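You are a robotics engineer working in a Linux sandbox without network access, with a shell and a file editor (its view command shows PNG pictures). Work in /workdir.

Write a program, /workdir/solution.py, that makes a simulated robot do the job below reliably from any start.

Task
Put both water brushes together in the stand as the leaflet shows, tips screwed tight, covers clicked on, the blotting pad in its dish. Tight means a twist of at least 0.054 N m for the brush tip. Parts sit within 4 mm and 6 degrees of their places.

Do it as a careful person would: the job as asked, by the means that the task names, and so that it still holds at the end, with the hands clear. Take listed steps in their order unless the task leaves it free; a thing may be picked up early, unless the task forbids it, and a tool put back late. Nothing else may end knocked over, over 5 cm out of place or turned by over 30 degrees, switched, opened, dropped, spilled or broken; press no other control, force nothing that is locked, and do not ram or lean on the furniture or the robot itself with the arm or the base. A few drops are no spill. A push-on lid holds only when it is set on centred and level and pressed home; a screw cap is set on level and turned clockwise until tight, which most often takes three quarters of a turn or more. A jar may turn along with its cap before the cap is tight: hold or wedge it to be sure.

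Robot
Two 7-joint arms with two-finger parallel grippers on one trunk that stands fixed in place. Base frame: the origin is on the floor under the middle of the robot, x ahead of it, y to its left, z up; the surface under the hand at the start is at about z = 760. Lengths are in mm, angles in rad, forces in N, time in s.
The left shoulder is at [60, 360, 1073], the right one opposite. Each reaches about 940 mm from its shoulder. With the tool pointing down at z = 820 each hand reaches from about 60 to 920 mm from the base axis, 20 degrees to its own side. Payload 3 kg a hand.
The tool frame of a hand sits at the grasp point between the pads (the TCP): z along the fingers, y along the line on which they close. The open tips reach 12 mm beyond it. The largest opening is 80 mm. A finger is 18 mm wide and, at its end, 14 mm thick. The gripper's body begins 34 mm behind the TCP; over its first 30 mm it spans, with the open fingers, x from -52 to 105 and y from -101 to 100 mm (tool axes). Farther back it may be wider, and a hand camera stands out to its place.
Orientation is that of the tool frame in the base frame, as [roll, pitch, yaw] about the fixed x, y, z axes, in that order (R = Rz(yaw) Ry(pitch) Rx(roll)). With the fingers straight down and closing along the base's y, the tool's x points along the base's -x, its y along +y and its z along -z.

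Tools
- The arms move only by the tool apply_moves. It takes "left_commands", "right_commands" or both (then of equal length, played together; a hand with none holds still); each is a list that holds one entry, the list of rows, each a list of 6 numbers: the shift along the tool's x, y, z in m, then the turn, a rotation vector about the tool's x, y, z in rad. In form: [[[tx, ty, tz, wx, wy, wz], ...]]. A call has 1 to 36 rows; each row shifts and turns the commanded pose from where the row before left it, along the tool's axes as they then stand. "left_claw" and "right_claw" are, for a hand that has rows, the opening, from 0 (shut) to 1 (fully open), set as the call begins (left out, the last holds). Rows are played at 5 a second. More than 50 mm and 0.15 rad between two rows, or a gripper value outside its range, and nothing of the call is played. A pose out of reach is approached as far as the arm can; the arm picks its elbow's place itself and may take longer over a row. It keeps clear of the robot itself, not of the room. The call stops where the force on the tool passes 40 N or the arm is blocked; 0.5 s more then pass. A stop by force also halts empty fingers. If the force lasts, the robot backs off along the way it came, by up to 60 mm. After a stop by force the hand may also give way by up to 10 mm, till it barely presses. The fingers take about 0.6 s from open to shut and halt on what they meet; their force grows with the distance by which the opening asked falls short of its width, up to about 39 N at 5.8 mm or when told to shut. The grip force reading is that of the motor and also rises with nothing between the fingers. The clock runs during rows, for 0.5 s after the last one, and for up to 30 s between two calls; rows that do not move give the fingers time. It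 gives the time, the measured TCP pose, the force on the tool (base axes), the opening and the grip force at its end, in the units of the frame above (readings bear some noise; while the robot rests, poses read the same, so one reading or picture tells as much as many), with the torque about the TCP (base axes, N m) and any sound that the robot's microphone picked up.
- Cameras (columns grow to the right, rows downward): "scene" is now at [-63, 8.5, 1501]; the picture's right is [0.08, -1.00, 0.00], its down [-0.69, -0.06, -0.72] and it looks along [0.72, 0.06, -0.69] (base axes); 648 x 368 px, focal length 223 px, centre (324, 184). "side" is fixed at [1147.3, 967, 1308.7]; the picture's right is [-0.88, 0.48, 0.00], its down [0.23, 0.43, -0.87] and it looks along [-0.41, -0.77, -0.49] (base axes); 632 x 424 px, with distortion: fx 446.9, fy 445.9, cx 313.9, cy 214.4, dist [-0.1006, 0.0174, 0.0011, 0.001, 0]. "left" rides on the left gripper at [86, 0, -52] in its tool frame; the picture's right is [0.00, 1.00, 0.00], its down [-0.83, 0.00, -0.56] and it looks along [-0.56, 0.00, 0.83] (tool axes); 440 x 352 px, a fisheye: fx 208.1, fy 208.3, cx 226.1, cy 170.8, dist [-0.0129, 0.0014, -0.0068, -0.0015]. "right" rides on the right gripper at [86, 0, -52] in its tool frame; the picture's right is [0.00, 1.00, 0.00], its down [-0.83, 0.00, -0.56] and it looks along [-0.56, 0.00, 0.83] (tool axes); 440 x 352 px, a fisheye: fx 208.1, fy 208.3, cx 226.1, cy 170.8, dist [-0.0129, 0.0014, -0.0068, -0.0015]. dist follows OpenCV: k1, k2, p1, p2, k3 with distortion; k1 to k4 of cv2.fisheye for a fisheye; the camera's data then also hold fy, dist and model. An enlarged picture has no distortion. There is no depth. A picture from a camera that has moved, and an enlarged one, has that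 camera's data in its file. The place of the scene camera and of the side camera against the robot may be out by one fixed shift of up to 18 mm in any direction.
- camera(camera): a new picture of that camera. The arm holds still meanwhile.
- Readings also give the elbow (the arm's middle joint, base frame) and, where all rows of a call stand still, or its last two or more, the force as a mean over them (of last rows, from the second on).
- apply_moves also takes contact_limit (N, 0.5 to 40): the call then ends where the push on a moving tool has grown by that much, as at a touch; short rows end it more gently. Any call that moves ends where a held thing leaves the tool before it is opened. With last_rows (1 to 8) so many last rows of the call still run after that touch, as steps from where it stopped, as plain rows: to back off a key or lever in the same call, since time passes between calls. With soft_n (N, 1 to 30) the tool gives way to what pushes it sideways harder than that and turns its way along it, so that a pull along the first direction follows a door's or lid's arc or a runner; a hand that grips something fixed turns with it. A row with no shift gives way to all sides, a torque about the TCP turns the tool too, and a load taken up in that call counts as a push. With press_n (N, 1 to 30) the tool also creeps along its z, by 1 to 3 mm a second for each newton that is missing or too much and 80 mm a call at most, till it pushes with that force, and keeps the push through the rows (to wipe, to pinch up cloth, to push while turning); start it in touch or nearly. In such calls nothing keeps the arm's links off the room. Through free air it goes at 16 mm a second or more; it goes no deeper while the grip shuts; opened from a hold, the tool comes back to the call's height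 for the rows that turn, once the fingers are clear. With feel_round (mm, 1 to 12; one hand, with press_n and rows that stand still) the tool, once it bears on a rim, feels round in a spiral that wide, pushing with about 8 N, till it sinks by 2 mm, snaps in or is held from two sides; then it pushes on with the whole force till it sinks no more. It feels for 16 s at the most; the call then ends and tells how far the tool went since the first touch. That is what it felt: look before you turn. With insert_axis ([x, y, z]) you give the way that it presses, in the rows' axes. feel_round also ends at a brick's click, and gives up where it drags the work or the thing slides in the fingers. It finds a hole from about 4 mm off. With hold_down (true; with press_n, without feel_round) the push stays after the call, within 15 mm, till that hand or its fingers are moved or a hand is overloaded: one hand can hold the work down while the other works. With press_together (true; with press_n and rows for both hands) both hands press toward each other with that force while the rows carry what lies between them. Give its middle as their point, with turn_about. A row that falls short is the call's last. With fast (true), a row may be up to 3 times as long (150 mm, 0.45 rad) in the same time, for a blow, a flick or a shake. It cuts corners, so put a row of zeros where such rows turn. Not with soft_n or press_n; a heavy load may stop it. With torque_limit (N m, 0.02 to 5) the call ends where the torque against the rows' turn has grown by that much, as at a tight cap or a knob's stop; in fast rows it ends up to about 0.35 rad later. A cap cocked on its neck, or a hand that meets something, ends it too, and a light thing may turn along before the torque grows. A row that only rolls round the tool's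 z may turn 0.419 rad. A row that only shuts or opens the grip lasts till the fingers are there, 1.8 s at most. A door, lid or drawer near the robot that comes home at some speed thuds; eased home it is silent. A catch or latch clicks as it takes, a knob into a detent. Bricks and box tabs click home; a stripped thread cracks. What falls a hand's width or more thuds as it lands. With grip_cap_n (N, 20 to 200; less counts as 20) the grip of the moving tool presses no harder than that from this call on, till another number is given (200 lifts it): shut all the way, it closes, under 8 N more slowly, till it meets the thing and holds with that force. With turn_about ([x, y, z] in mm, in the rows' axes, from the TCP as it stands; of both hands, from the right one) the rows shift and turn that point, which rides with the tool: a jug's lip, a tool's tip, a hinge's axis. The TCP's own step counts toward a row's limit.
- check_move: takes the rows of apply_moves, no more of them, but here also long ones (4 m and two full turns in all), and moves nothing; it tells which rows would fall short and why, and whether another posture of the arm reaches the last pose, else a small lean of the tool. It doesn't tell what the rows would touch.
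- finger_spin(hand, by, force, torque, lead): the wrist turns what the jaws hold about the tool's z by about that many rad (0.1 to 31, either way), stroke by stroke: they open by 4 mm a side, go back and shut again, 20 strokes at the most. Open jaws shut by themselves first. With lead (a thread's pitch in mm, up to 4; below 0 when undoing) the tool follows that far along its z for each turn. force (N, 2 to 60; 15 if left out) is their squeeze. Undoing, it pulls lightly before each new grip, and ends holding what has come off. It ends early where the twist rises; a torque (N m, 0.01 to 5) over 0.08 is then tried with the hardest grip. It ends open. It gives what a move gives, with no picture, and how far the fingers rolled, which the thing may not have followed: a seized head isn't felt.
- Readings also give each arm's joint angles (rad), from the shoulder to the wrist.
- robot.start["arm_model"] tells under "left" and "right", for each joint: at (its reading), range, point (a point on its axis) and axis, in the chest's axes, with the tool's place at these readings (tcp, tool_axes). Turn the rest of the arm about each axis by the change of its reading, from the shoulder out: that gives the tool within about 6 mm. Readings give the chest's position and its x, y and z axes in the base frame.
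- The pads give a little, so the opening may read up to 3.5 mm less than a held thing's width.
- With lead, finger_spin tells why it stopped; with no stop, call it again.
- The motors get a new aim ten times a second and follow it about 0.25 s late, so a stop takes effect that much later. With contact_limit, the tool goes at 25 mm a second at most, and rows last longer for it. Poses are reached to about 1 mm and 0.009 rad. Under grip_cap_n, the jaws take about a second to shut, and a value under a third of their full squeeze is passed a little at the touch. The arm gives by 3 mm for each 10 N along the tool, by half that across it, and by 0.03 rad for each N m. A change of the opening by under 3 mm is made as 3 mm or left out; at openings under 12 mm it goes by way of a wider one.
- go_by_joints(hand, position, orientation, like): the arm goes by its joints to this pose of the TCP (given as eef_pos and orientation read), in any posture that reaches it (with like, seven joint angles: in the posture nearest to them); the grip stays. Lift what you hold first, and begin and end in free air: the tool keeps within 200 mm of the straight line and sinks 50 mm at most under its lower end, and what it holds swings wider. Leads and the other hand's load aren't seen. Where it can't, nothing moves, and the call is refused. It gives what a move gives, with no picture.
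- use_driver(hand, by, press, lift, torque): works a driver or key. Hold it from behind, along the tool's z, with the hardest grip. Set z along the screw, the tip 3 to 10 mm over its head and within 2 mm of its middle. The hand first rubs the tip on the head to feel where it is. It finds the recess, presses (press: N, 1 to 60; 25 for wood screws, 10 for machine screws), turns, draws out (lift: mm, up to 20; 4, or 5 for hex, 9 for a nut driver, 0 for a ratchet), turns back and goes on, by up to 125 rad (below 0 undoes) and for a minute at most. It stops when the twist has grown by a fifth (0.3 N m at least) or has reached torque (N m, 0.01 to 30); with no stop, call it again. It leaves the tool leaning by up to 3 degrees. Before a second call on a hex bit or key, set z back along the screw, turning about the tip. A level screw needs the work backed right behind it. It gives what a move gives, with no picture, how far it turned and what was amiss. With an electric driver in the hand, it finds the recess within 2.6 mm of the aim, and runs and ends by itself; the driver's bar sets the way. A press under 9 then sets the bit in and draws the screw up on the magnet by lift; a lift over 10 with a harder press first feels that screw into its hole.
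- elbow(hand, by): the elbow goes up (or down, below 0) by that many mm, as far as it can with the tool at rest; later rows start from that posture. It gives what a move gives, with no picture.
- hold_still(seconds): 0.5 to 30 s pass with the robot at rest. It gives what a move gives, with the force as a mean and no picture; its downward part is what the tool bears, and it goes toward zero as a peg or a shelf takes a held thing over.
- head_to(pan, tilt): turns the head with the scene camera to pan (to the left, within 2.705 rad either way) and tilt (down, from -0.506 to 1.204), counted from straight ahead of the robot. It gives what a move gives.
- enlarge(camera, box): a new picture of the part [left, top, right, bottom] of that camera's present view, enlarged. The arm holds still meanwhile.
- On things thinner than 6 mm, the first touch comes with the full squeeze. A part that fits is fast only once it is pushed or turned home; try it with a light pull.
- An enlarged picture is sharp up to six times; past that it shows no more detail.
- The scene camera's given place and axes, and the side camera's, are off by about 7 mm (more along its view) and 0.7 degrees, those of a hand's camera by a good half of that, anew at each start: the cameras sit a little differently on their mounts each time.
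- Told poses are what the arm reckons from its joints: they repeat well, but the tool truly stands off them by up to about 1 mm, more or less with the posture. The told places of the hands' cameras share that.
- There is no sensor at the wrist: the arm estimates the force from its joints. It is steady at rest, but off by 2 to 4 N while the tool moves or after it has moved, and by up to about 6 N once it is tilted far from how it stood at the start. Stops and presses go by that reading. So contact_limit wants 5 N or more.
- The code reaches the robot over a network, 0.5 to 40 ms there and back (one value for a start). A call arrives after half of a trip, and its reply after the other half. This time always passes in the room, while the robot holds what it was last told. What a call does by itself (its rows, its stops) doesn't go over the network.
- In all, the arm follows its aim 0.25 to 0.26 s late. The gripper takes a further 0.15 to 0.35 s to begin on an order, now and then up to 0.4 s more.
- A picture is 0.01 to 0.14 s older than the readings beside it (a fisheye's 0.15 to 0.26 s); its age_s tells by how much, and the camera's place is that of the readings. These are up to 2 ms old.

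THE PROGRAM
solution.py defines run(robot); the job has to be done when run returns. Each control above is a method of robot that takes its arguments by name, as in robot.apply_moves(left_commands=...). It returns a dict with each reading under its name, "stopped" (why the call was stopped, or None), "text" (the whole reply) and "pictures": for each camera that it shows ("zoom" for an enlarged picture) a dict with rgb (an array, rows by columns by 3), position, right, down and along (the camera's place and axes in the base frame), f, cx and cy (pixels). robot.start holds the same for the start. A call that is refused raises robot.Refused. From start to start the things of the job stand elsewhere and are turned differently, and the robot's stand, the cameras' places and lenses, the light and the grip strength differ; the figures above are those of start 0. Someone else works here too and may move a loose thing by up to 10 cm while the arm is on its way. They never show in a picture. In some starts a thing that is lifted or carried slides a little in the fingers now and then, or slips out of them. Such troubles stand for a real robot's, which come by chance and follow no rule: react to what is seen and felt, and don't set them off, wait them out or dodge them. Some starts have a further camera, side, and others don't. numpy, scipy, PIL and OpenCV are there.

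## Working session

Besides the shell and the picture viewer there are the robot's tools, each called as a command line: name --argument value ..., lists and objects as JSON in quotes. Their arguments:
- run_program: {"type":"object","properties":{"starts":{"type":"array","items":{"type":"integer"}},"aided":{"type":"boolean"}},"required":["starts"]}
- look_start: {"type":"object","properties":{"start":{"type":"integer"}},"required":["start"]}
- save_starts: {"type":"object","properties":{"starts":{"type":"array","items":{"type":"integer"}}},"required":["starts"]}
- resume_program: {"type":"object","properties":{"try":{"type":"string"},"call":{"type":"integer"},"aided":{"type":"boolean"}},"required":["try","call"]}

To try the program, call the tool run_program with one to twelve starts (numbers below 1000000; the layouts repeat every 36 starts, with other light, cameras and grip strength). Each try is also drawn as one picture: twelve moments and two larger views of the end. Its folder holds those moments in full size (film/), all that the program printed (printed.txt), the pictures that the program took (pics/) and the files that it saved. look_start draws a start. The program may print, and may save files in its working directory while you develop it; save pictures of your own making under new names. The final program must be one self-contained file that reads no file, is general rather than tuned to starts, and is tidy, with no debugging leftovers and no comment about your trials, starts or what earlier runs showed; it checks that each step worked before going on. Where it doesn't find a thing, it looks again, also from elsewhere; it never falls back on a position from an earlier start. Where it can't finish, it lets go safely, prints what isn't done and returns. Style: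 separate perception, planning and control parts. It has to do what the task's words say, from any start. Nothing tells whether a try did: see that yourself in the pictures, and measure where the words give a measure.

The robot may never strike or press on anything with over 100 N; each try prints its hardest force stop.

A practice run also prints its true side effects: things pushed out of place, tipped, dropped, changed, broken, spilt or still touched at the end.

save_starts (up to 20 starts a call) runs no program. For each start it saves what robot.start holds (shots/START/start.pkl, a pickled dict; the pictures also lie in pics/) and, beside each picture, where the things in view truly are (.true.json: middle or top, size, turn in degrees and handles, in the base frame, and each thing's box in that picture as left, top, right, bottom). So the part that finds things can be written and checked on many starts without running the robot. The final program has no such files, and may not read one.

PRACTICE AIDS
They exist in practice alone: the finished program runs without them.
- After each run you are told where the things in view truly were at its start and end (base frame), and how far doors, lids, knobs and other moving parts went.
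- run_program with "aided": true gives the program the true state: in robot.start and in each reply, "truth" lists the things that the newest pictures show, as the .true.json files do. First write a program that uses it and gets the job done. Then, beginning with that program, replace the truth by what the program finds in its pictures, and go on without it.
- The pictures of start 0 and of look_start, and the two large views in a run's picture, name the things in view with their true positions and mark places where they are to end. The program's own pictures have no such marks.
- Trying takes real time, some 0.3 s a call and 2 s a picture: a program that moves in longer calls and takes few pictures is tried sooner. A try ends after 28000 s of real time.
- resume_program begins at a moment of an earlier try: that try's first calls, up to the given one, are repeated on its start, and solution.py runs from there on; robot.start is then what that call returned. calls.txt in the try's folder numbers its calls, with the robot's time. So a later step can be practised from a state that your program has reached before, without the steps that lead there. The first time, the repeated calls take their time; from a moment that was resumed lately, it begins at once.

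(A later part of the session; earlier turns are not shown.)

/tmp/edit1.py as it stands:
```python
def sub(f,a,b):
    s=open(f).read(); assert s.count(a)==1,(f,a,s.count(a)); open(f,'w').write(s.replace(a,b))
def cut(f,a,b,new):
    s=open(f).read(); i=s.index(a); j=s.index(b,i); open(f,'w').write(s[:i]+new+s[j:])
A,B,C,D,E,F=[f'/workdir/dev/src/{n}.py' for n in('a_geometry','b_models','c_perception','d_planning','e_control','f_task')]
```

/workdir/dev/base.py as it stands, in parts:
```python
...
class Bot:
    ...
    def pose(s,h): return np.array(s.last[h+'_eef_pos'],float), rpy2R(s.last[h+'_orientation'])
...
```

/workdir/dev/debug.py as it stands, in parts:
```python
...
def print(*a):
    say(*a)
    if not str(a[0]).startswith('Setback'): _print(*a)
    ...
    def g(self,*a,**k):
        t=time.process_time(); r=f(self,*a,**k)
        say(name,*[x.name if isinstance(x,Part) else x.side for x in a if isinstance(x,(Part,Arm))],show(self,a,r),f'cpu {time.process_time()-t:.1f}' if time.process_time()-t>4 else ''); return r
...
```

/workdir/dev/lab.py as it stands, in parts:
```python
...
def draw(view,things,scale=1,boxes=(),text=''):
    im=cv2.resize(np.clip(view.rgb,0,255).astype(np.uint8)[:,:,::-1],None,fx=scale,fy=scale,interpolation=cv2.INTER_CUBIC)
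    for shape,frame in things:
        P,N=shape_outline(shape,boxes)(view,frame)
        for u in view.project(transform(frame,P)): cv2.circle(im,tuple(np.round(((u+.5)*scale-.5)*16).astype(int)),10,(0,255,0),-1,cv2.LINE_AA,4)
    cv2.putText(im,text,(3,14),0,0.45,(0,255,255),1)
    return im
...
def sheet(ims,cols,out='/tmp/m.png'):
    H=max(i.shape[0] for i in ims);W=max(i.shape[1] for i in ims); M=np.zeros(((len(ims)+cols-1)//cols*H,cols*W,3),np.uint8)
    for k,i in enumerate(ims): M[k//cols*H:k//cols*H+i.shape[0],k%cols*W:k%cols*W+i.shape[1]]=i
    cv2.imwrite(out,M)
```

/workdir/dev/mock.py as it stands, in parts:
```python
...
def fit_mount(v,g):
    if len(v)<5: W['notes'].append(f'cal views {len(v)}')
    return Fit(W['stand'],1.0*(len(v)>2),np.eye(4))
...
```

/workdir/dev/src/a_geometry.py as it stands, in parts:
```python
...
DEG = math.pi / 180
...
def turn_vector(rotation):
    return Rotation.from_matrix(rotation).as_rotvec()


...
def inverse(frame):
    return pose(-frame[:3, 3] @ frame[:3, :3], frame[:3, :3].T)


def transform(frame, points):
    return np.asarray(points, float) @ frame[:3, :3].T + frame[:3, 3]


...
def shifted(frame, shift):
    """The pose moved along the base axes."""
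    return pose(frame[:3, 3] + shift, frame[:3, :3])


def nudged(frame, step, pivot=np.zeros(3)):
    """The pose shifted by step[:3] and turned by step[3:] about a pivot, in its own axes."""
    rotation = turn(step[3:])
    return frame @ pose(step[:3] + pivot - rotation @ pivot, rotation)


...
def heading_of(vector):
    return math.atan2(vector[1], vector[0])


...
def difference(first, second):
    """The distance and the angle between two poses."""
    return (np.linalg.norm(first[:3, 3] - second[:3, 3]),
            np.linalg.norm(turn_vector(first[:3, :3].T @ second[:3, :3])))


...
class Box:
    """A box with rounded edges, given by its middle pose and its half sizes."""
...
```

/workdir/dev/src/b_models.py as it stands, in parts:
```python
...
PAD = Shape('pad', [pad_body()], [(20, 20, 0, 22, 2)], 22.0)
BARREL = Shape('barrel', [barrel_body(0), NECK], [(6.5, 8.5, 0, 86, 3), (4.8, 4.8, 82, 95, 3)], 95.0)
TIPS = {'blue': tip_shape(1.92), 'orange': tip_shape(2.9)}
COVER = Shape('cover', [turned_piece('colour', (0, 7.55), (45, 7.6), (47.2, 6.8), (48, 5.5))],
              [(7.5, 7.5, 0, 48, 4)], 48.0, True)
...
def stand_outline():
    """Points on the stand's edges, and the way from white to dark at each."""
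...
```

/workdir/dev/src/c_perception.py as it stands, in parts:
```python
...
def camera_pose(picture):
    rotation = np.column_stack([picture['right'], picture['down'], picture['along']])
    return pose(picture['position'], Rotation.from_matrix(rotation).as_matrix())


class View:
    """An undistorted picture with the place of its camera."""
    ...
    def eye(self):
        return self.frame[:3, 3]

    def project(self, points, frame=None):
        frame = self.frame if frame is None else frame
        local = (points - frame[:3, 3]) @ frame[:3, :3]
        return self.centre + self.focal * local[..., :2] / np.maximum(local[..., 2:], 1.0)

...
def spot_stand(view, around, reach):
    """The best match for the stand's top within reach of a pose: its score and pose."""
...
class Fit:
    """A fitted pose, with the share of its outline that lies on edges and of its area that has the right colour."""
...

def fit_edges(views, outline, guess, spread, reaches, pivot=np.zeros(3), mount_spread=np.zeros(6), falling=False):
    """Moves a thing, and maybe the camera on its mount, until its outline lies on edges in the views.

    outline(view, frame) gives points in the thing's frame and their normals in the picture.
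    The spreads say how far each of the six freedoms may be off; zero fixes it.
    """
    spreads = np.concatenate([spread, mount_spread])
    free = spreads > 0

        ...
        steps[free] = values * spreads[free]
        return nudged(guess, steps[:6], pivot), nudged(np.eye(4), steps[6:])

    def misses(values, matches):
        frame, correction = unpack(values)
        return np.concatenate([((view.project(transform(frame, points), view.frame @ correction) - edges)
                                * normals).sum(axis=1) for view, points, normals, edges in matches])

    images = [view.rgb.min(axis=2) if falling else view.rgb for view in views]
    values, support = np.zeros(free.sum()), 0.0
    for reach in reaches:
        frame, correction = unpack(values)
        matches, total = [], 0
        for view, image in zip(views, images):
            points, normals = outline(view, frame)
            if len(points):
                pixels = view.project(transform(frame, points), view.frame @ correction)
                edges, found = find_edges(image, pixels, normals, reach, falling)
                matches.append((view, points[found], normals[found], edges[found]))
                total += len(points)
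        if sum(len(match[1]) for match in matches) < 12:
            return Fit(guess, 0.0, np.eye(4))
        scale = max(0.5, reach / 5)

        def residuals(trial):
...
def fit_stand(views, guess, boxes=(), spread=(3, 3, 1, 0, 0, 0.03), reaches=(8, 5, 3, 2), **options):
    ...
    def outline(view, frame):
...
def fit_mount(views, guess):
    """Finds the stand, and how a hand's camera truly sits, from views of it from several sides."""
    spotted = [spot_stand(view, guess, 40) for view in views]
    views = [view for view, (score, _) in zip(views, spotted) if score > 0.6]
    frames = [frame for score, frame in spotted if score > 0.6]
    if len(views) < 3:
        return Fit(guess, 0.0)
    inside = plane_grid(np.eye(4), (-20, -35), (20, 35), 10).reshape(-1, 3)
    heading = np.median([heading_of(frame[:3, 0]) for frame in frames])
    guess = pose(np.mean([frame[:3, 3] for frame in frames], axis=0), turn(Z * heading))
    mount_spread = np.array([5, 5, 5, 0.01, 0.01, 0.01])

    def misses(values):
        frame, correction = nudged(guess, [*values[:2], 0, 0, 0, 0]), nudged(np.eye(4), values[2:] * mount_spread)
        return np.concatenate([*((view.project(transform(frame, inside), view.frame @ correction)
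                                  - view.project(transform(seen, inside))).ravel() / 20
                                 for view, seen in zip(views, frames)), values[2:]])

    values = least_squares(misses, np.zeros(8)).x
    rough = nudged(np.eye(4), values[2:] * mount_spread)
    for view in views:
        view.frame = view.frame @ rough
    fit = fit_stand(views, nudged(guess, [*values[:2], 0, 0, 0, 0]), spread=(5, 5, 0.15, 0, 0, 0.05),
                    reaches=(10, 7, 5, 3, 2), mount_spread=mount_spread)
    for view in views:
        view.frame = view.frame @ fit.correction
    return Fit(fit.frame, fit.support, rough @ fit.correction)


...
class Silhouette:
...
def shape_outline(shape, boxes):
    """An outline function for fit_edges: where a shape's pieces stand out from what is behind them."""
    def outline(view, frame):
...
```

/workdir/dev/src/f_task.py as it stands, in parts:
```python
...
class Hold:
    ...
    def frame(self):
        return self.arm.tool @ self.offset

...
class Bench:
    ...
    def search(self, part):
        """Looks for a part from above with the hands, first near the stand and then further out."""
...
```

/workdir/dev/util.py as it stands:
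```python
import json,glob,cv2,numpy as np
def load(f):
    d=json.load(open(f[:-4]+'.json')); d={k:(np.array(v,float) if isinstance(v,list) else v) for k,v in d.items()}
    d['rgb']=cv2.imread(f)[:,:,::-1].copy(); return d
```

```bash
cd /workdir && cat > /tmp/cal5.py <<'E'
exec(open('/workdir/dev/lab.py').read())
LOG,VIEWS=pickle.load(open('/workdir/runs/041_start5/log.pkl','rb'))
def mk(n):
    d=VIEWS[n]; v=View.__new__(View); v.rgb=d['rgb'].astype(np.float32); v.frame=d['frame'].copy(); v.focal=d['focal']; v.centre=d['centre']; v.size=np.array(v.rgb.shape[1::-1]); v.screens=[Box(*b) for b in d['screens']]; return v
S=[l for l in LOG if l['what']=='stand'][:2]
pickle.dump((S,{n:VIEWS[n] for l in S for n in l['views']}),open('/tmp/cal5.pkl','wb'))
l=S[1]; ims=[]
P,O=stand_outline()
for n in l['views']:
    v=mk(n); v.frame=v.frame@l['correction']; print(n,v.size,v.focal,spot_stand(v,l['frame'],40)[0])
    im=draw(v,[],0.7)
    for u in v.project(transform(l['frame'],P)): cv2.circle(im,tuple(np.round(u*0.7*16).astype(int)),12,(0,255,0),-1,cv2.LINE_AA,4)
    ims.append(im)
sheet(ims,3)
E
python3 /tmp/cal5.py
```

```text
56 [440 440] 497.2 0.9488080739974976
61 [440 440] 239.7 0.9229746460914612
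68 [440 440] 347.2 0.9419510364532471
73 [440 440] 348.1 0.9255693554878235
85 [440 440] 582.2 0.9549530744552612
```

View /tmp/m.png

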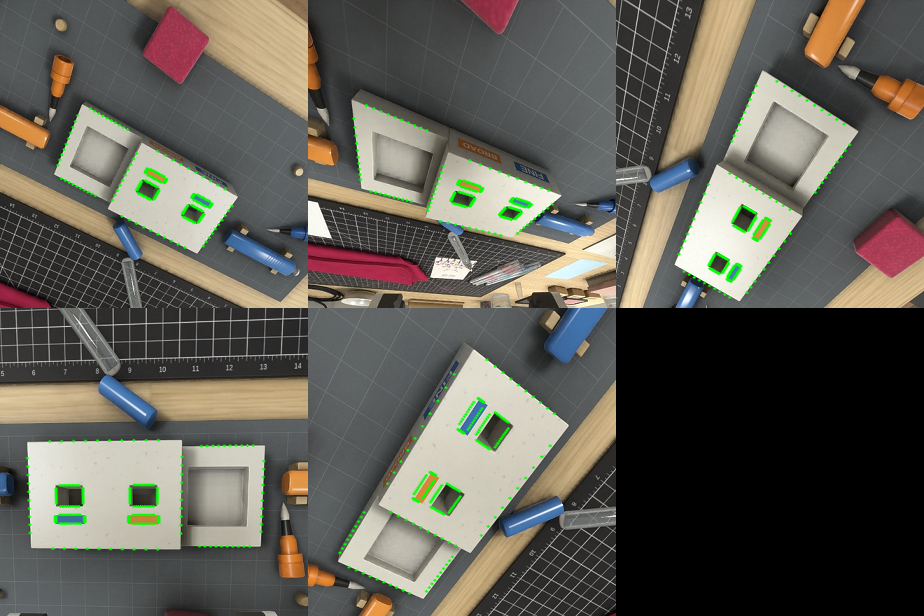

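```bash
cd /workdir && sed -n 80,87p runs/041_start5/calls.txt | cut -c1-330; cat runs/041_start5/pics/085_zoom.json; echo; cat > /tmp/cal5b.py <<'E'
exec(open('/workdir/dev/lab.py').read())
S,VIEWS=pickle.load(open('/tmp/cal5.pkl','rb'))
def mk(n):
    d=VIEWS[n]; v=View.__new__(View); v.rgb=d['rgb'].astype(np.float32); v.frame=d['frame'].copy(); v.focal=d['focal']; v.centre=d['centre']; v.size=np.array(v.rgb.shape[1::-1]); v.screens=[Box(*b) for b in d['screens']]
    v.frame=camera_pose(json.load(open(f'/workdir/runs/041_start5/pics/{n:03d}_zoom.json'))); return v
for l in S:
  for out in [None]+l['views']:
    vs=[mk(n) for n in l['views'] if n!=out]
    f=fit_mount(vs,l['frame']); s=''
    if out:
        v=mk(out); v.frame=v.frame@f.correction; g=fit_stand([v],f.frame,spread=(3,3,3,0.02,0.02,0.03)); s=f"out: {g.frame[:3,3]-f.frame[:3,3]} {turn_vector(g.frame[:3,:3]@f.frame[:3,:3].T)/DEG} {g.support:.2f}"
    print(out,f.frame[:3,3],f'{heading_of(f.frame[:3,0])/DEG:.2f} {f.support:.2f}',f.correction[:3,3],turn_vector(f.correction[:3,:3])/DEG,s)
E
python3 /tmp/cal5b.py
```

```text
80 92.6 s go_by_joints
81 93.8 s go_by_joints
82 95.0 s go_by_joints
83 96.2 s go_by_joints
84 97.2 s hold_still
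85 97.2 s enlarge
86 99.7 s go_by_joints
87 101.0 s go_by_joints
cat: runs/041_start5/pics/085_zoom.json: No such file or directory
Traceback (most recent call last):
  File "/tmp/cal5b.py", line 8, in <module>
    vs=[mk(n) for n in l['views'] if n!=out]
        ~~^^^
  File "/tmp/cal5b.py", line 5, in mk
    v.frame=camera_pose(json.load(open(f'/workdir/runs/041_start5/pics/{n:03d}_zoom.json'))); return v
                                  ~~~~^^^^^^^^^^^^^^^^^^^^^^^^^^^^^^^^^^^^^^^^^^^^^^^^^^^^
FileNotFoundError: [Errno 2] No such file or directory: '/workdir/runs/041_start5/pics/015_zoom.json'
```

```bash
cd /workdir && ls runs/041_start5/pics | grep zoom.json | head -13 | tr '\n' ' '; sed -i "s|open(f'/workdir/runs/041_start5/pics/{n:03d}_zoom.json')|open(sorted(glob.glob('/workdir/runs/041_start5/pics/*_zoom.json'),key=lambda p:int(p.split('/')[-1].split('_')[0]))[2+sorted(VIEWS).index(n)])|" /tmp/cal5b.py; python3 /tmp/cal5b.py
```

```text
007_zoom.json 010_zoom.json 018_zoom.json 022_zoom.json 030_zoom.json 048_zoom.json 056_zoom.json 067_zoom.json 073_zoom.json 081_zoom.json 087_zoom.json 1006_zoom.json 1012_zoom.json None [779.77 -44.78 799.63] 0.11 1.00 [ 3.71  4.78 -1.29] [0.12 0.32 0.35] 
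15 [779.71 -44.76 799.72] 0.13 1.00 [ 3.48  4.52 -1.44] [0.02 0.39 0.36] out: [ 0.3  -0.36  0.11] [-0.07  0.21  0.02] 1.00
19 [779.73 -44.78 799.64] 0.16 1.00 [ 3.79  4.8  -1.31] [0.12 0.32 0.3 ] out: [0.01 0.08 0.  ] [-0.06  0.41 -0.07] 0.99
25 [779.71 -44.73 799.69] 0.16 1.00 [ 3.68  4.88 -1.34] [0.14 0.33 0.3 ] out: [ 0.14 -0.04 -0.1 ] [-0.2   0.37 -0.02] 1.00
40 [779.81 -44.68 799.7 ] 0.13 1.00 [ 3.81  5.1  -1.37] [0.18 0.32 0.32] out: [-0.27 -0.13  0.1 ] [-0.13 -0.03 -0.01] 1.00
47 [779.82 -44.83 799.63] -0.02 1.00 [ 3.71  4.74 -1.28] [0.11 0.28 0.45] out: [-0.13  0.33  0.11] [0.15 0.27 0.11] 1.00
None [779.18 -43.84 799.07] 0.66 0.87 [-1.25 -3.56 -4.48] [0.25 0.81 0.11] 
56 [779.85 -43.64 798.97] -0.24 0.90 [ 0.57 -2.33 -4.3 ] [0.7  0.03 0.71] out: [-0.25 -2.47 -0.92] [-0.48  0.55 -0.12] 1.00
61 [780.29 -43.85 799.43] 0.85 0.88 [-1.   -7.28 -5.32] [-0.55  0.7  -0.13] out: [-2.28 -0.57 -1.51] [-0.02 -0.48 -0.15] 1.00
68 [779.1  -43.78 799.18] 0.60 0.88 [-1.32 -3.52 -4.58] [0.26 0.83 0.15] out: [ 0.14 -0.86 -0.06] [-0.45  0.26  0.08] 1.00
73 [780.1 -44.7 799.3] 0.65 0.92 [-2.45 -2.95 -4.45] [0.31 0.81 0.11] out: [-1.55  2.11 -0.08] [-0.32 -0.06 -0.02] 1.00
85 [779.15 -43.87 799.17] 0.58 0.96 [-1.22 -3.42 -4.62] [0.28 0.8  0.17] out: [1.83 0.19 0.18] [0.17 0.08 0.13] 1.00
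```

```bash
cd /workdir && sed '/^for l in S/,$d' /tmp/cal5b.py > /tmp/cal5c.py && cat >> /tmp/cal5c.py <<'E'
T=pose((779.8,-44.8,800))
for l in S:
  for n in l['views']:
    v=mk(n); raw=v.frame.copy(); sc,seen=spot_stand(v,T,40)
    g=fit_stand([v],seen,spread=(8,8,8,0.03,0.03,0.05),reaches=(8,5,3,2,2,2))
    corr=inverse(raw)@T@inverse(g.frame)@raw
    print(n,raw[:3,3],'sees stand at',g.frame[:3,3]-T[:3,3],turn_vector(g.frame[:3,:3])/DEG,f'{g.support:.2f}','corr',corr[:3,3],turn_vector(corr[:3,:3])/DEG)
  f=fit_mount([mk(n) for n in l['views']],l['frame'])
  C=f.correction; fr=f.frame
  for k in range(5):
    vs=[mk(n) for n in l['views']]
    for v in vs: v.frame=v.frame@C
    f=fit_stand(vs,pose((*fr[:2,3],800),fr[:3,:3]),spread=(5,5,0.15,0,0,0.05),reaches=(10,7,5,3,2),mount_spread=np.array([5,5,5,.01,.01,.01])); C=C@f.correction; fr=f.frame
    print(fr[:3,3],f'{heading_of(fr[:3,0])/DEG:.2f} {f.support:.2f}',C[:3,3],turn_vector(C[:3,:3])/DEG)
E
python3 /tmp/cal5c.py
```

```text
15 [ 677.2  -16.5 1110. ] sees stand at [-5.12  2.84 -4.92] [-0.16  0.7   0.32] 1.00 corr [ 2.26  4.27 -1.74] [0.02 0.52 0.58]
19 [681.2  -9.5 906.7] sees stand at [-3.34 -4.28 -4.33] [-0.49  0.47  0.02] 0.99 corr [ 3.53  4.14 -1.62] [-0.24  0.31  0.56]
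25 [ 703.4 -101.3  971.6] sees stand at [ 3.08 -5.47 -2.97] [-0.35 -0.04  0.23] 1.00 corr [ 4.61  3.84 -1.88] [-0.22  0.03  0.36]
40 [754.  -50.7 958.3] sees stand at [ 5.93  2.13 -1.88] [ 0.25 -0.03  0.41] 1.00 corr [ 3.91  4.68 -1.6 ] [0.09 0.21 0.43]
47 [ 773.    48.4 1035.2] sees stand at [-3.01  4.82 -4.81] [0.24 0.76 0.28] 1.00 corr [ 2.83  4.86 -1.38] [0.07 0.48 0.69]
[779.74 -44.76 799.77] 0.07 1.00 [ 3.7   4.91 -1.41] [0.13 0.31 0.39]
[779.74 -44.76 799.77] 0.06 1.00 [ 3.71  4.91 -1.41] [0.13 0.31 0.39]
[779.74 -44.76 799.77] 0.06 1.00 [ 3.71  4.91 -1.41] [0.13 0.31 0.39]
[779.74 -44.76 799.77] 0.06 1.00 [ 3.71  4.91 -1.41] [0.13 0.31 0.39]
[779.74 -44.76 799.77] 0.06 1.00 [ 3.71  4.91 -1.41] [0.13 0.31 0.39]
56 [ 676.5 -110.9 1110.4] sees stand at [ 7.46  1.18 -2.84] [-0.54 -0.15  0.25] 1.00 corr [ 0.07 -5.31 -6.26] [-0.12  0.33  0.51]
61 [ 688.3 -108.   905.9] sees stand at [ 5.59  2.6  -0.08] [-0.49 -0.09  0.06] 1.00 corr [-0.98 -3.73 -5.19] [-0.11  0.21  0.44]
68 [ 776.6 -144.7  972.1] sees stand at [-1.65  6.62 -1.9 ] [ 0.19 -0.18  0.45] 1.00 corr [ 0.94 -3.64 -5.39] [ 0.2  -0.01  0.48]
73 [765.8 -73.2 958.6] sees stand at [-5.47  2.29 -4.73] [0.48 0.22 0.68] 1.00 corr [ 0.61 -4.04 -5.35] [0.25 0.42 0.71]
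85 [ 697.3    0.9 1035.6] sees stand at [ 3.25 -5.64 -2.38] [-0.44  0.55  0.35] 1.00 corr [-1.46 -4.08 -5.59] [-0.01  0.37  0.69]
[779.03 -43.85 799.56] 0.60 0.86 [-1.25 -3.16 -4.85] [0.29 0.81 0.16]
[779.03 -43.84 799.56] 0.59 0.86 [-1.25 -3.16 -4.85] [0.29 0.81 0.17]
[779.03 -43.84 799.56] 0.59 0.86 [-1.25 -3.16 -4.85] [0.29 0.81 0.17]
[779.03 -43.84 799.56] 0.59 0.86 [-1.25 -3.16 -4.85] [0.29 0.81 0.17]
[779.03 -43.84 799.56] 0.59 0.86 [-1.25 -3.16 -4.85] [0.29 0.81 0.17]
```

```bash
cd /workdir && ls -la runs/*/log.pkl | awk '{print $5,$9}' | tr '\n' ' ' | cut -c1-1500; echo; python3 - <<'E'
import re,glob,numpy as np
np.set_printoptions(precision=2,suppress=True)
for f in sorted(glob.glob('/workdir/runs/04*/trace.txt')+glob.glob('/workdir/runs/03[234]*/trace.txt')):
    E=[]
    for l in open(f):
        m=re.search(r'fit (trial|measure_lying) .* sup ([\d.]+) cov.*true \[(.*?)\]',l)
        if m and float(m[2])>0.55:
            e=np.array(m[3].split(),float)
            if np.abs(e).max()<5: E.append((l.split()[0],float(m[2]),e))
    best={}
    for n,s,e in E:
        if n not in best or s>best[n][0]: best[n]=(s,e)
    if best:
        A=np.array([e for s,e in best.values()]); print(f.split('/')[-2][:3],f.split('_start')[1][:-10],len(A),f'z {A[:,2].mean():.1f} [{A[:,2].min():.1f},{A[:,2].max():.1f}] xy {np.abs(A[:,:2]).max():.1f}',end=' | ')
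E
```

```text
8450763 runs/018_start1/log.pkl 8449759 runs/018_start4/log.pkl 17357734 runs/020_start0/log.pkl 28051522 runs/021_start0/log.pkl 14768586 runs/029_start0/log.pkl 14769506 runs/029_start1/log.pkl 14768380 runs/029_start10/log.pkl 14770138 runs/029_start11/log.pkl 14769026 runs/029_start2/log.pkl 14768577 runs/029_start3/log.pkl 14769223 runs/029_start4/log.pkl 16790884 runs/029_start5/log.pkl 14768737 runs/029_start6/log.pkl 14769677 runs/029_start7/log.pkl 14768178 runs/029_start8/log.pkl 14768134 runs/029_start9/log.pkl 14769233 runs/030_start12/log.pkl 14769461 runs/030_start13/log.pkl 14769389 runs/030_start14/log.pkl 14769912 runs/030_start15/log.pkl 14769234 runs/030_start16/log.pkl 14769467 runs/030_start17/log.pkl 14769437 runs/030_start18/log.pkl 14769253 runs/030_start19/log.pkl 14767998 runs/030_start20/log.pkl 16790933 runs/030_start21/log.pkl 14768747 runs/030_start22/log.pkl 14769460 runs/030_start23/log.pkl 14769216 runs/031_start24/log.pkl 14768977 runs/031_start25/log.pkl 14768179 runs/031_start26/log.pkl 14769519 runs/031_start27/log.pkl 16790753 runs/031_start28/log.pkl 14769121 runs/031_start29/log.pkl 14768170 runs/031_start30/log.pkl 14767698 runs/031_start31/log.pkl 14768667 runs/031_start32/log.pkl 14768377 runs/031_start33/log.pkl 14767697 runs/031_start34/log.pkl 14769194 runs/031_start35/log.pkl 5822996 runs/033_start12/log.pkl 5822996 runs/033_start21/log.pkl 5822996 runs/033_start22/log.pkl 5822996 runs/033_start3/log.pkl 5822996 runs/033_start6/l

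032 1 39 z 0.0 [-0.5,1.1] xy 1.8 | 032 24 19 z -0.2 [-0.9,1.1] xy 0.8 | 032 28 11 z 0.2 [-0.4,0.8] xy 0.8 | 032 31 16 z 0.3 [-0.5,1.2] xy 1.0 | 032 33 17 z 0.1 [-0.4,0.8] xy 0.8 | 032 34 19 z -0.5 [-1.3,0.3] xy 1.1 | 032 4 15 z -0.1 [-0.8,0.8] xy 0.9 | 032 5 14 z 0.8 [0.0,1.9] xy 1.3 | 034 1 16 z 0.1 [-0.9,1.0] xy 1.6 | 034 12 15 z -0.2 [-0.8,0.8] xy 1.4 | 034 13 20 z -0.6 [-1.3,0.1] xy 2.0 | 034 17 14 z 0.0 [-0.7,0.7] xy 0.9 | 034 21 10 z 0.2 [-0.1,0.9] xy 1.0 | 034 27 15 z 0.0 [-0.5,0.5] xy 0.8 | 034 3 14 z 0.3 [-0.4,0.9] xy 0.6 | 034 31 11 z 0.2 [-0.5,1.2] xy 1.1 | 034 6 14 z 0.6 [-0.2,1.2] xy 1.3 | 034 9 12 z 0.2 [-0.3,1.1] xy 0.8 | 040 0 12 z -0.1 [-0.7,0.3] xy 1.6 | 040 14 13 z 0.3 [-0.5,0.8] xy 1.4 | 040 16 11 z -0.0 [-0.7,0.7] xy 0.8 | 040 22 13 z 0.1 [-0.6,0.7] xy 1.2 | 040 32 21 z 0.4 [-0.2,1.2] xy 1.0 | 040 37 16 z -0.1 [-0.5,0.5] xy 1.0 | 040 39 14 z 0.1 [-0.5,0.8] xy 1.0 | 040 48 9 z 0.2 [-0.6,1.3] xy 0.9 | 040 49 15 z -0.2 [-0.7,0.4] xy 0.9 | 040 57 15 z 0.3 [-0.6,2.4] xy 1.9 | 041 12 10 z 0.2 [-0.6,0.9] xy 1.1 | 041 14 17 z 0.1 [-1.1,3.1] xy 1.4 | 041 16 6 z 0.1 [-0.5,0.8] xy 0.7 | 041 22 14 z 0.1 [-0.6,0.8] xy 2.0 | 041 32 19 z -0.1 [-0.9,0.9] xy 1.0 | 041 37 18 z 0.1 [-0.7,0.6] xy 0.9 | 041 49 17 z -0.1 [-0.7,0.7] xy 0.9 | 041 5 42 z 1.8 [-1.4,4.2] xy 1.6 | 
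```

```bash
cd /workdir && cp -r dev/src dev/src_v8 && cat > /tmp/e9.py <<'EOF'
exec(open('/tmp/edit1.py').read())
cut(C,'def fit_edges(','    images = [view.rgb.min','''def fit_edges(views, outline, guess, spread, reaches, pivot=np.zeros(3), falling=False,
              mount_spread=np.zeros(6), arm_spread=0.0):
    """Moves a thing, and maybe the camera on its mount, until its outline lies on edges in the views.

    outline(view, frame) gives points in the thing's frame and their normals in the picture.
    The spreads say how far each of the six freedoms may be off, and the arm's place in each view; zero fixes them.
    """
    spreads = np.concatenate([spread, mount_spread, np.full(3 * len(views), arm_spread)])
    free = spreads > 0

    def unpack(values):
        steps = np.zeros(len(spreads))
        steps[free] = values * spreads[free]
        correction = nudged(np.eye(4), steps[6:12])
        eyes = {view: shifted(view.frame @ correction, shift) for view, shift in zip(views, steps[12:].reshape(-1, 3))}
        return nudged(guess, steps[:6], pivot), correction, eyes

    def misses(values, matches):
        frame, _, eyes = unpack(values)
        return np.concatenate([((view.project(transform(frame, points), eyes[view]) - edges) * normals).sum(axis=1)
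                               for view, points, normals, edges in matches])

''')
sub(C,'''        frame, correction = unpack(values)
        matches, total''','''        frame, _, eyes = unpack(values)
        matches, total''')
sub(C,"pixels = view.project(transform(frame, points), view.frame @ correction)","pixels = view.project(transform(frame, points), eyes[view])")
sub(C,'''    frame, correction = unpack(values)
    return Fit(frame, support''','''    frame, correction, _ = unpack(values)
    return Fit(frame, support''')
sub(C,"reaches=(10, 7, 5, 3, 2), mount_spread=mount_spread)","reaches=(10, 7, 5, 3, 2), mount_spread=mount_spread, arm_spread=ARM_SPREAD)")
EOF
python3 /tmp/e9.py; cat > /tmp/cal6.py <<'E'
exec(open('/workdir/dev/lab.py').read())
for s in sys.argv[1:]:
    LOG,VIEWS=pickle.load(open(f'/workdir/runs/041_start{s}/log.pkl','rb'))
    files=sorted(glob.glob(f'/workdir/runs/041_start{s}/pics/*_zoom.json'),key=lambda p:int(p.split('/')[-1].split('_')[0]))
    RAW={n:camera_pose(json.load(open(f))) for n,f in zip(sorted(VIEWS),files)}
    def mk(n,C=np.eye(4)):
        d=VIEWS[n]; v=View.__new__(View); v.rgb=d['rgb'].astype(np.float32); v.frame=RAW[n]@C; v.focal=d['focal']; v.centre=d['centre']; v.size=np.array(v.rgb.shape[1::-1]); v.screens=[Box(*b) for b in d['screens']]; return v
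    S=[l for l in LOG if l['what']=='stand' and len(l['views'])>2][:2]
    best={}
    for l in LOG:
        if l['what']=='fit' and l['who']=='trial' and l['support']>0.55 and max(l['views']) in RAW:
            k=tuple(l['views'])
            if k not in best or l['support']>best[k]['support']: best[k]=l
    for ARM_SPREAD in (0,0.15,0.4):
        F=[fit_mount([mk(n) for n in l['views']],pose((*l['frame'][:2,3],800))) for l in S]
        E=[];U=[]
        for l in list(best.values())[:22]:
            used=inverse(RAW[l['views'][0]])@l['frames'][0]; C=min((f.correction for f in F),key=lambda c:difference(c,used)[0])
            sh={'pad':PAD,'barrel':BARREL,'cover':COVER}.get(l['kind']) or TIPS[l['colour']]
            vs=[mk(n,C) for n in l['views']]
            f=fit_edges(vs,shape_outline(sh,[Box(*b) for b in l['boxes']]),l['frame'],np.array(l['spread'],float),(4,3,2,2),sh.hub)
            m=transform(f.frame,sh.middle); e=min((np.array(t['centre'])-m for t in l['truth'] if 'centre' in t),key=np.linalg.norm)
            if np.linalg.norm(e)<6: E.append(e); U.append(f.support)
        E=np.array(E); print(s,ARM_SPREAD,len(E),'rms',np.sqrt((E**2).mean(0)),'max',np.abs(E).max(0),f'sup {np.mean(U):.2f}',[f"{f.support:.2f} {heading_of(f.frame[:3,0])/DEG:.2f}" for f in F],F[0].frame[:3,3]-F[1].frame[:3,3],flush=True)
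E
export OMP_NUM_THREADS=1 OPENBLAS_NUM_THREADS=1; (python3 /tmp/cal6.py 5 14 22 49 > /tmp/c0.txt 2>&1 & python3 /tmp/cal6.py 12 16 32 37 > /tmp/c1.txt 2>&1; wait); cat /tmp/c0.txt /tmp/c1.txt
```

```text
Traceback (most recent call last):
  File "/tmp/cal6.py", line 18, in <module>
    used=inverse(RAW[l['views'][0]])@l['frames'][0]; C=min((f.correction for f in F),key=lambda c:difference(c,used)[0])
                                                       ~~~^^^^^^^^^^^^^^^^^^^^^^^^^^^^^^^^^^^^^^^^^^^^^^^^^^^^^^^^^^^^^^
  File "/tmp/cal6.py", line 18, in <lambda>
    used=inverse(RAW[l['views'][0]])@l['frames'][0]; C=min((f.correction for f in F),key=lambda c:difference(c,used)[0])
                                                                                                  ~~~~~~~~~~^^^^^^^^
  File "/workdir/dev/src/a_geometry.py", line 115, in difference
    return (np.linalg.norm(first[:3, 3] - second[:3, 3]),
                           ~~~~~^^^^^^^
TypeError: 'NoneType' object is not subscriptable
Traceback (most recent call last):
  File "/tmp/cal6.py", line 18, in <module>
    used=inverse(RAW[l['views'][0]])@l['frames'][0]; C=min((f.correction for f in F),key=lambda c:difference(c,used)[0])
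                                                       ~~~^^^^^^^^^^^^^^^^^^^^^^^^^^^^^^^^^^^^^^^^^^^^^^^^^^^^^^^^^^^^^^
  File "/tmp/cal6.py", line 18, in <lambda>
    used=inverse(RAW[l['views'][0]])@l['frames'][0]; C=min((f.correction for f in F),key=lambda c:difference(c,used)[0])
                                                                                                  ~~~~~~~~~~^^^^^^^^
  File "/workdir/dev/src/a_geometry.py", line 115, in difference
    return (np.linalg.norm(first[:3, 3] - second[:3, 3]),
                           ~~~~~^^^^^^^
TypeError: 'NoneType' object is not subscriptable
```

```bash
cd /workdir && python3 - <<'E'
s=open('/tmp/cal6.py').read()
s=s.replace("    RAW={n:camera_pose(json.load(open(f))) for n,f in zip(sorted(VIEWS),files)}\n","""    N=[int(l.split()[0]) for l in open(f'/workdir/runs/041_start{s}/calls.txt') if 'enlarge' in l]
    RAW={n:camera_pose(json.load(open(f))) for n,f in zip(N,files)}
    assert all(difference(RAW[n],VIEWS[n]['frame'])[0]<40 for n in VIEWS if n in RAW)
""")
open('/tmp/cal6.py','w').write(s)
E
export OMP_NUM_THREADS=1 OPENBLAS_NUM_THREADS=1; (python3 /tmp/cal6.py 5 14 22 49 > /tmp/c0.txt 2>&1 & python3 /tmp/cal6.py 12 16 32 37 > /tmp/c1.txt 2>&1; wait); cat /tmp/c0.txt /tmp/c1.txt
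```

```text
5 0 22 rms [0.59 0.55 1.89] max [1.56 1.13 4.16] sup 0.85 ['1.00 0.10', '0.86 0.59'] [ 0.7  -0.91  0.21]
5 0.15 22 rms [0.38 0.46 1.5 ] max [1.2  0.95 3.22] sup 0.90 ['1.00 0.03', '1.00 0.42'] [ 0.12 -0.62  0.2 ]
5 0.4 22 rms [0.39 0.47 1.52] max [1.25 0.98 3.26] sup 0.89 ['1.00 -0.03', '1.00 0.39'] [ 0.1  -0.59  0.04]
14 0 17 rms [0.9  0.67 0.47] max [1.39 1.41 1.11] sup 0.95 ['1.00 0.36', '0.98 0.09'] [-0.24 -0.99  0.06]
14 0.15 17 rms [0.95 0.65 0.47] max [1.41 1.21 1.01] sup 0.95 ['1.00 0.14', '1.00 0.07'] [-0.22 -0.84  0.07]
14 0.4 17 rms [0.96 0.64 0.47] max [1.44 1.19 1.01] sup 0.95 ['1.00 0.09', '1.00 0.17'] [-0.19 -0.84  0.01]
22 0 14 rms [0.8  0.79 0.44] max [2.   1.32 0.76] sup 0.92 ['1.00 0.22', '1.00 0.21'] [-0.16 -1.24 -0.54]
22 0.15 14 rms [0.79 0.79 0.4 ] max [2.   1.29 0.66] sup 0.92 ['1.00 -0.04', '1.00 0.20'] [-0.17 -1.25 -0.15]
22 0.4 14 rms [0.8  0.79 0.4 ] max [2.06 1.29 0.66] sup 0.92 ['1.00 -0.09', '1.00 0.21'] [-0.17 -1.27 -0.03]
49 0 17 rms [0.32 0.55 0.38] max [0.8  0.88 0.68] sup 0.94 ['1.00 -0.16', '1.00 0.10'] [ 0.48 -0.21 -0.21]
49 0.15 17 rms [0.32 0.54 0.42] max [0.81 0.88 0.8 ] sup 0.93 ['1.00 -0.13', '1.00 -0.00'] [ 0.34 -0.28 -0.04]
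49 0.4 17 rms [0.31 0.54 0.43] max [0.81 0.87 0.86] sup 0.93 ['1.00 -0.17', '1.00 0.00'] [ 0.31 -0.3  -0.01]
12 0 10 rms [0.36 0.49 0.57] max [0.93 1.12 1.05] sup 0.92 ['1.00 -0.04', '1.00 0.35'] [-0.27  0.57  0.52]
12 0.15 10 rms [0.36 0.5  0.52] max [0.93 1.14 0.96] sup 0.93 ['1.00 0.03', '1.00 0.29'] [-0.21  0.56  0.13]
12 0.4 10 rms [0.35 0.49 0.51] max [0.89 1.1  0.99] sup 0.94 ['1.00 0.09', '1.00 0.30'] [-0.21  0.54  0.02]
16 0 6 rms [0.47 0.34 0.49] max [0.73 0.63 0.82] sup 0.91 ['1.00 0.26', '1.00 0.17'] [0.46 0.12 0.09]
16 0.15 6 rms [0.49 0.35 0.49] max [0.74 0.65 0.79] sup 0.90 ['1.00 0.17', '1.00 0.10'] [0.48 0.13 0.02]
16 0.4 6 rms [0.49 0.35 0.48] max [0.76 0.65 0.8 ] sup 0.90 ['1.00 0.11', '1.00 0.04'] [0.49 0.16 0.  ]
32 0 19 rms [0.55 0.44 0.58] max [0.95 1.   0.9 ] sup 0.94 ['1.00 0.04', '1.00 0.29'] [-0.12  0.06 -0.52]
32 0.15 19 rms [0.53 0.44 0.5 ] max [0.95 1.03 1.01] sup 0.93 ['1.00 0.16', '1.00 0.14'] [-0.33 -0.04 -0.14]
32 0.4 19 rms [0.54 0.44 0.5 ] max [0.96 1.05 1.11] sup 0.92 ['1.00 0.17', '1.00 0.18'] [-0.38 -0.1  -0.03]
37 0 18 rms [0.36 0.58 0.38] max [0.69 0.92 0.68] sup 0.97 ['1.00 -0.00', '1.00 0.28'] [ 0.18  0.45 -0.04]
37 0.15 18 rms [0.36 0.57 0.38] max [0.71 0.92 0.7 ] sup 0.97 ['1.00 0.06', '1.00 0.15'] [ 0.07  0.47 -0.  ]
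37 0.4 18 rms [0.36 0.58 0.38] max [0.73 0.92 0.7 ] sup 0.97 ['1.00 0.07', '1.00 0.12'] [0.04 0.48 0.  ]
```

```bash
cd /workdir && ls dev dev/src && wc -l dev/src/* && grep -n "ARM_SPREAD\|arm_spread" dev/src/*.py && cat dev/build.sh && cat /tmp/edit1.py
```

```text
dev:
base.py
bench_fit.py
brief.sh
build.sh
collect1.py
collect2.py
collect3.py
debug.py
exp.py
kin.py
lab.py
mk.sh
mock.py
mont.py
profile.py
s0.py
show.py
src
src_v1
src_v2
src_v3
src_v4
src_v5
src_v6
src_v7
src_v8
stress.py
t1.py
t2.py
truths.pkl
util.py

dev/src:
a_geometry.py
b_models.py
c_perception.py
d_planning.py
e_control.py
f_task.py
   180 dev/src/a_geometry.py
   263 dev/src/b_models.py
   555 dev/src/c_perception.py
   598 dev/src/d_planning.py
   152 dev/src/e_control.py
   913 dev/src/f_task.py
  2661 total
dev/src/c_perception.py:118:              mount_spread=np.zeros(6), arm_spread=0.0):
dev/src/c_perception.py:124:    spreads = np.concatenate([spread, mount_spread, np.full(3 * len(views), arm_spread)])
dev/src/c_perception.py:203:                    reaches=(10, 7, 5, 3, 2), mount_spread=mount_spread, arm_spread=ARM_SPREAD)
cd /workdir; cat dev/src/[a-f]_*.py "$@" > solution.py
def sub(f,a,b):
    s=open(f).read(); assert s.count(a)==1,(f,a,s.count(a)); open(f,'w').write(s.replace(a,b))
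def cut(f,a,b,new):
    s=open(f).read(); i=s.index(a); j=s.index(b,i); open(f,'w').write(s[:i]+new+s[j:])
A,B,C,D,E,F=[f'/workdir/dev/src/{n}.py' for n in('a_geometry','b_models','c_perception','d_planning','e_control','f_task')]
```

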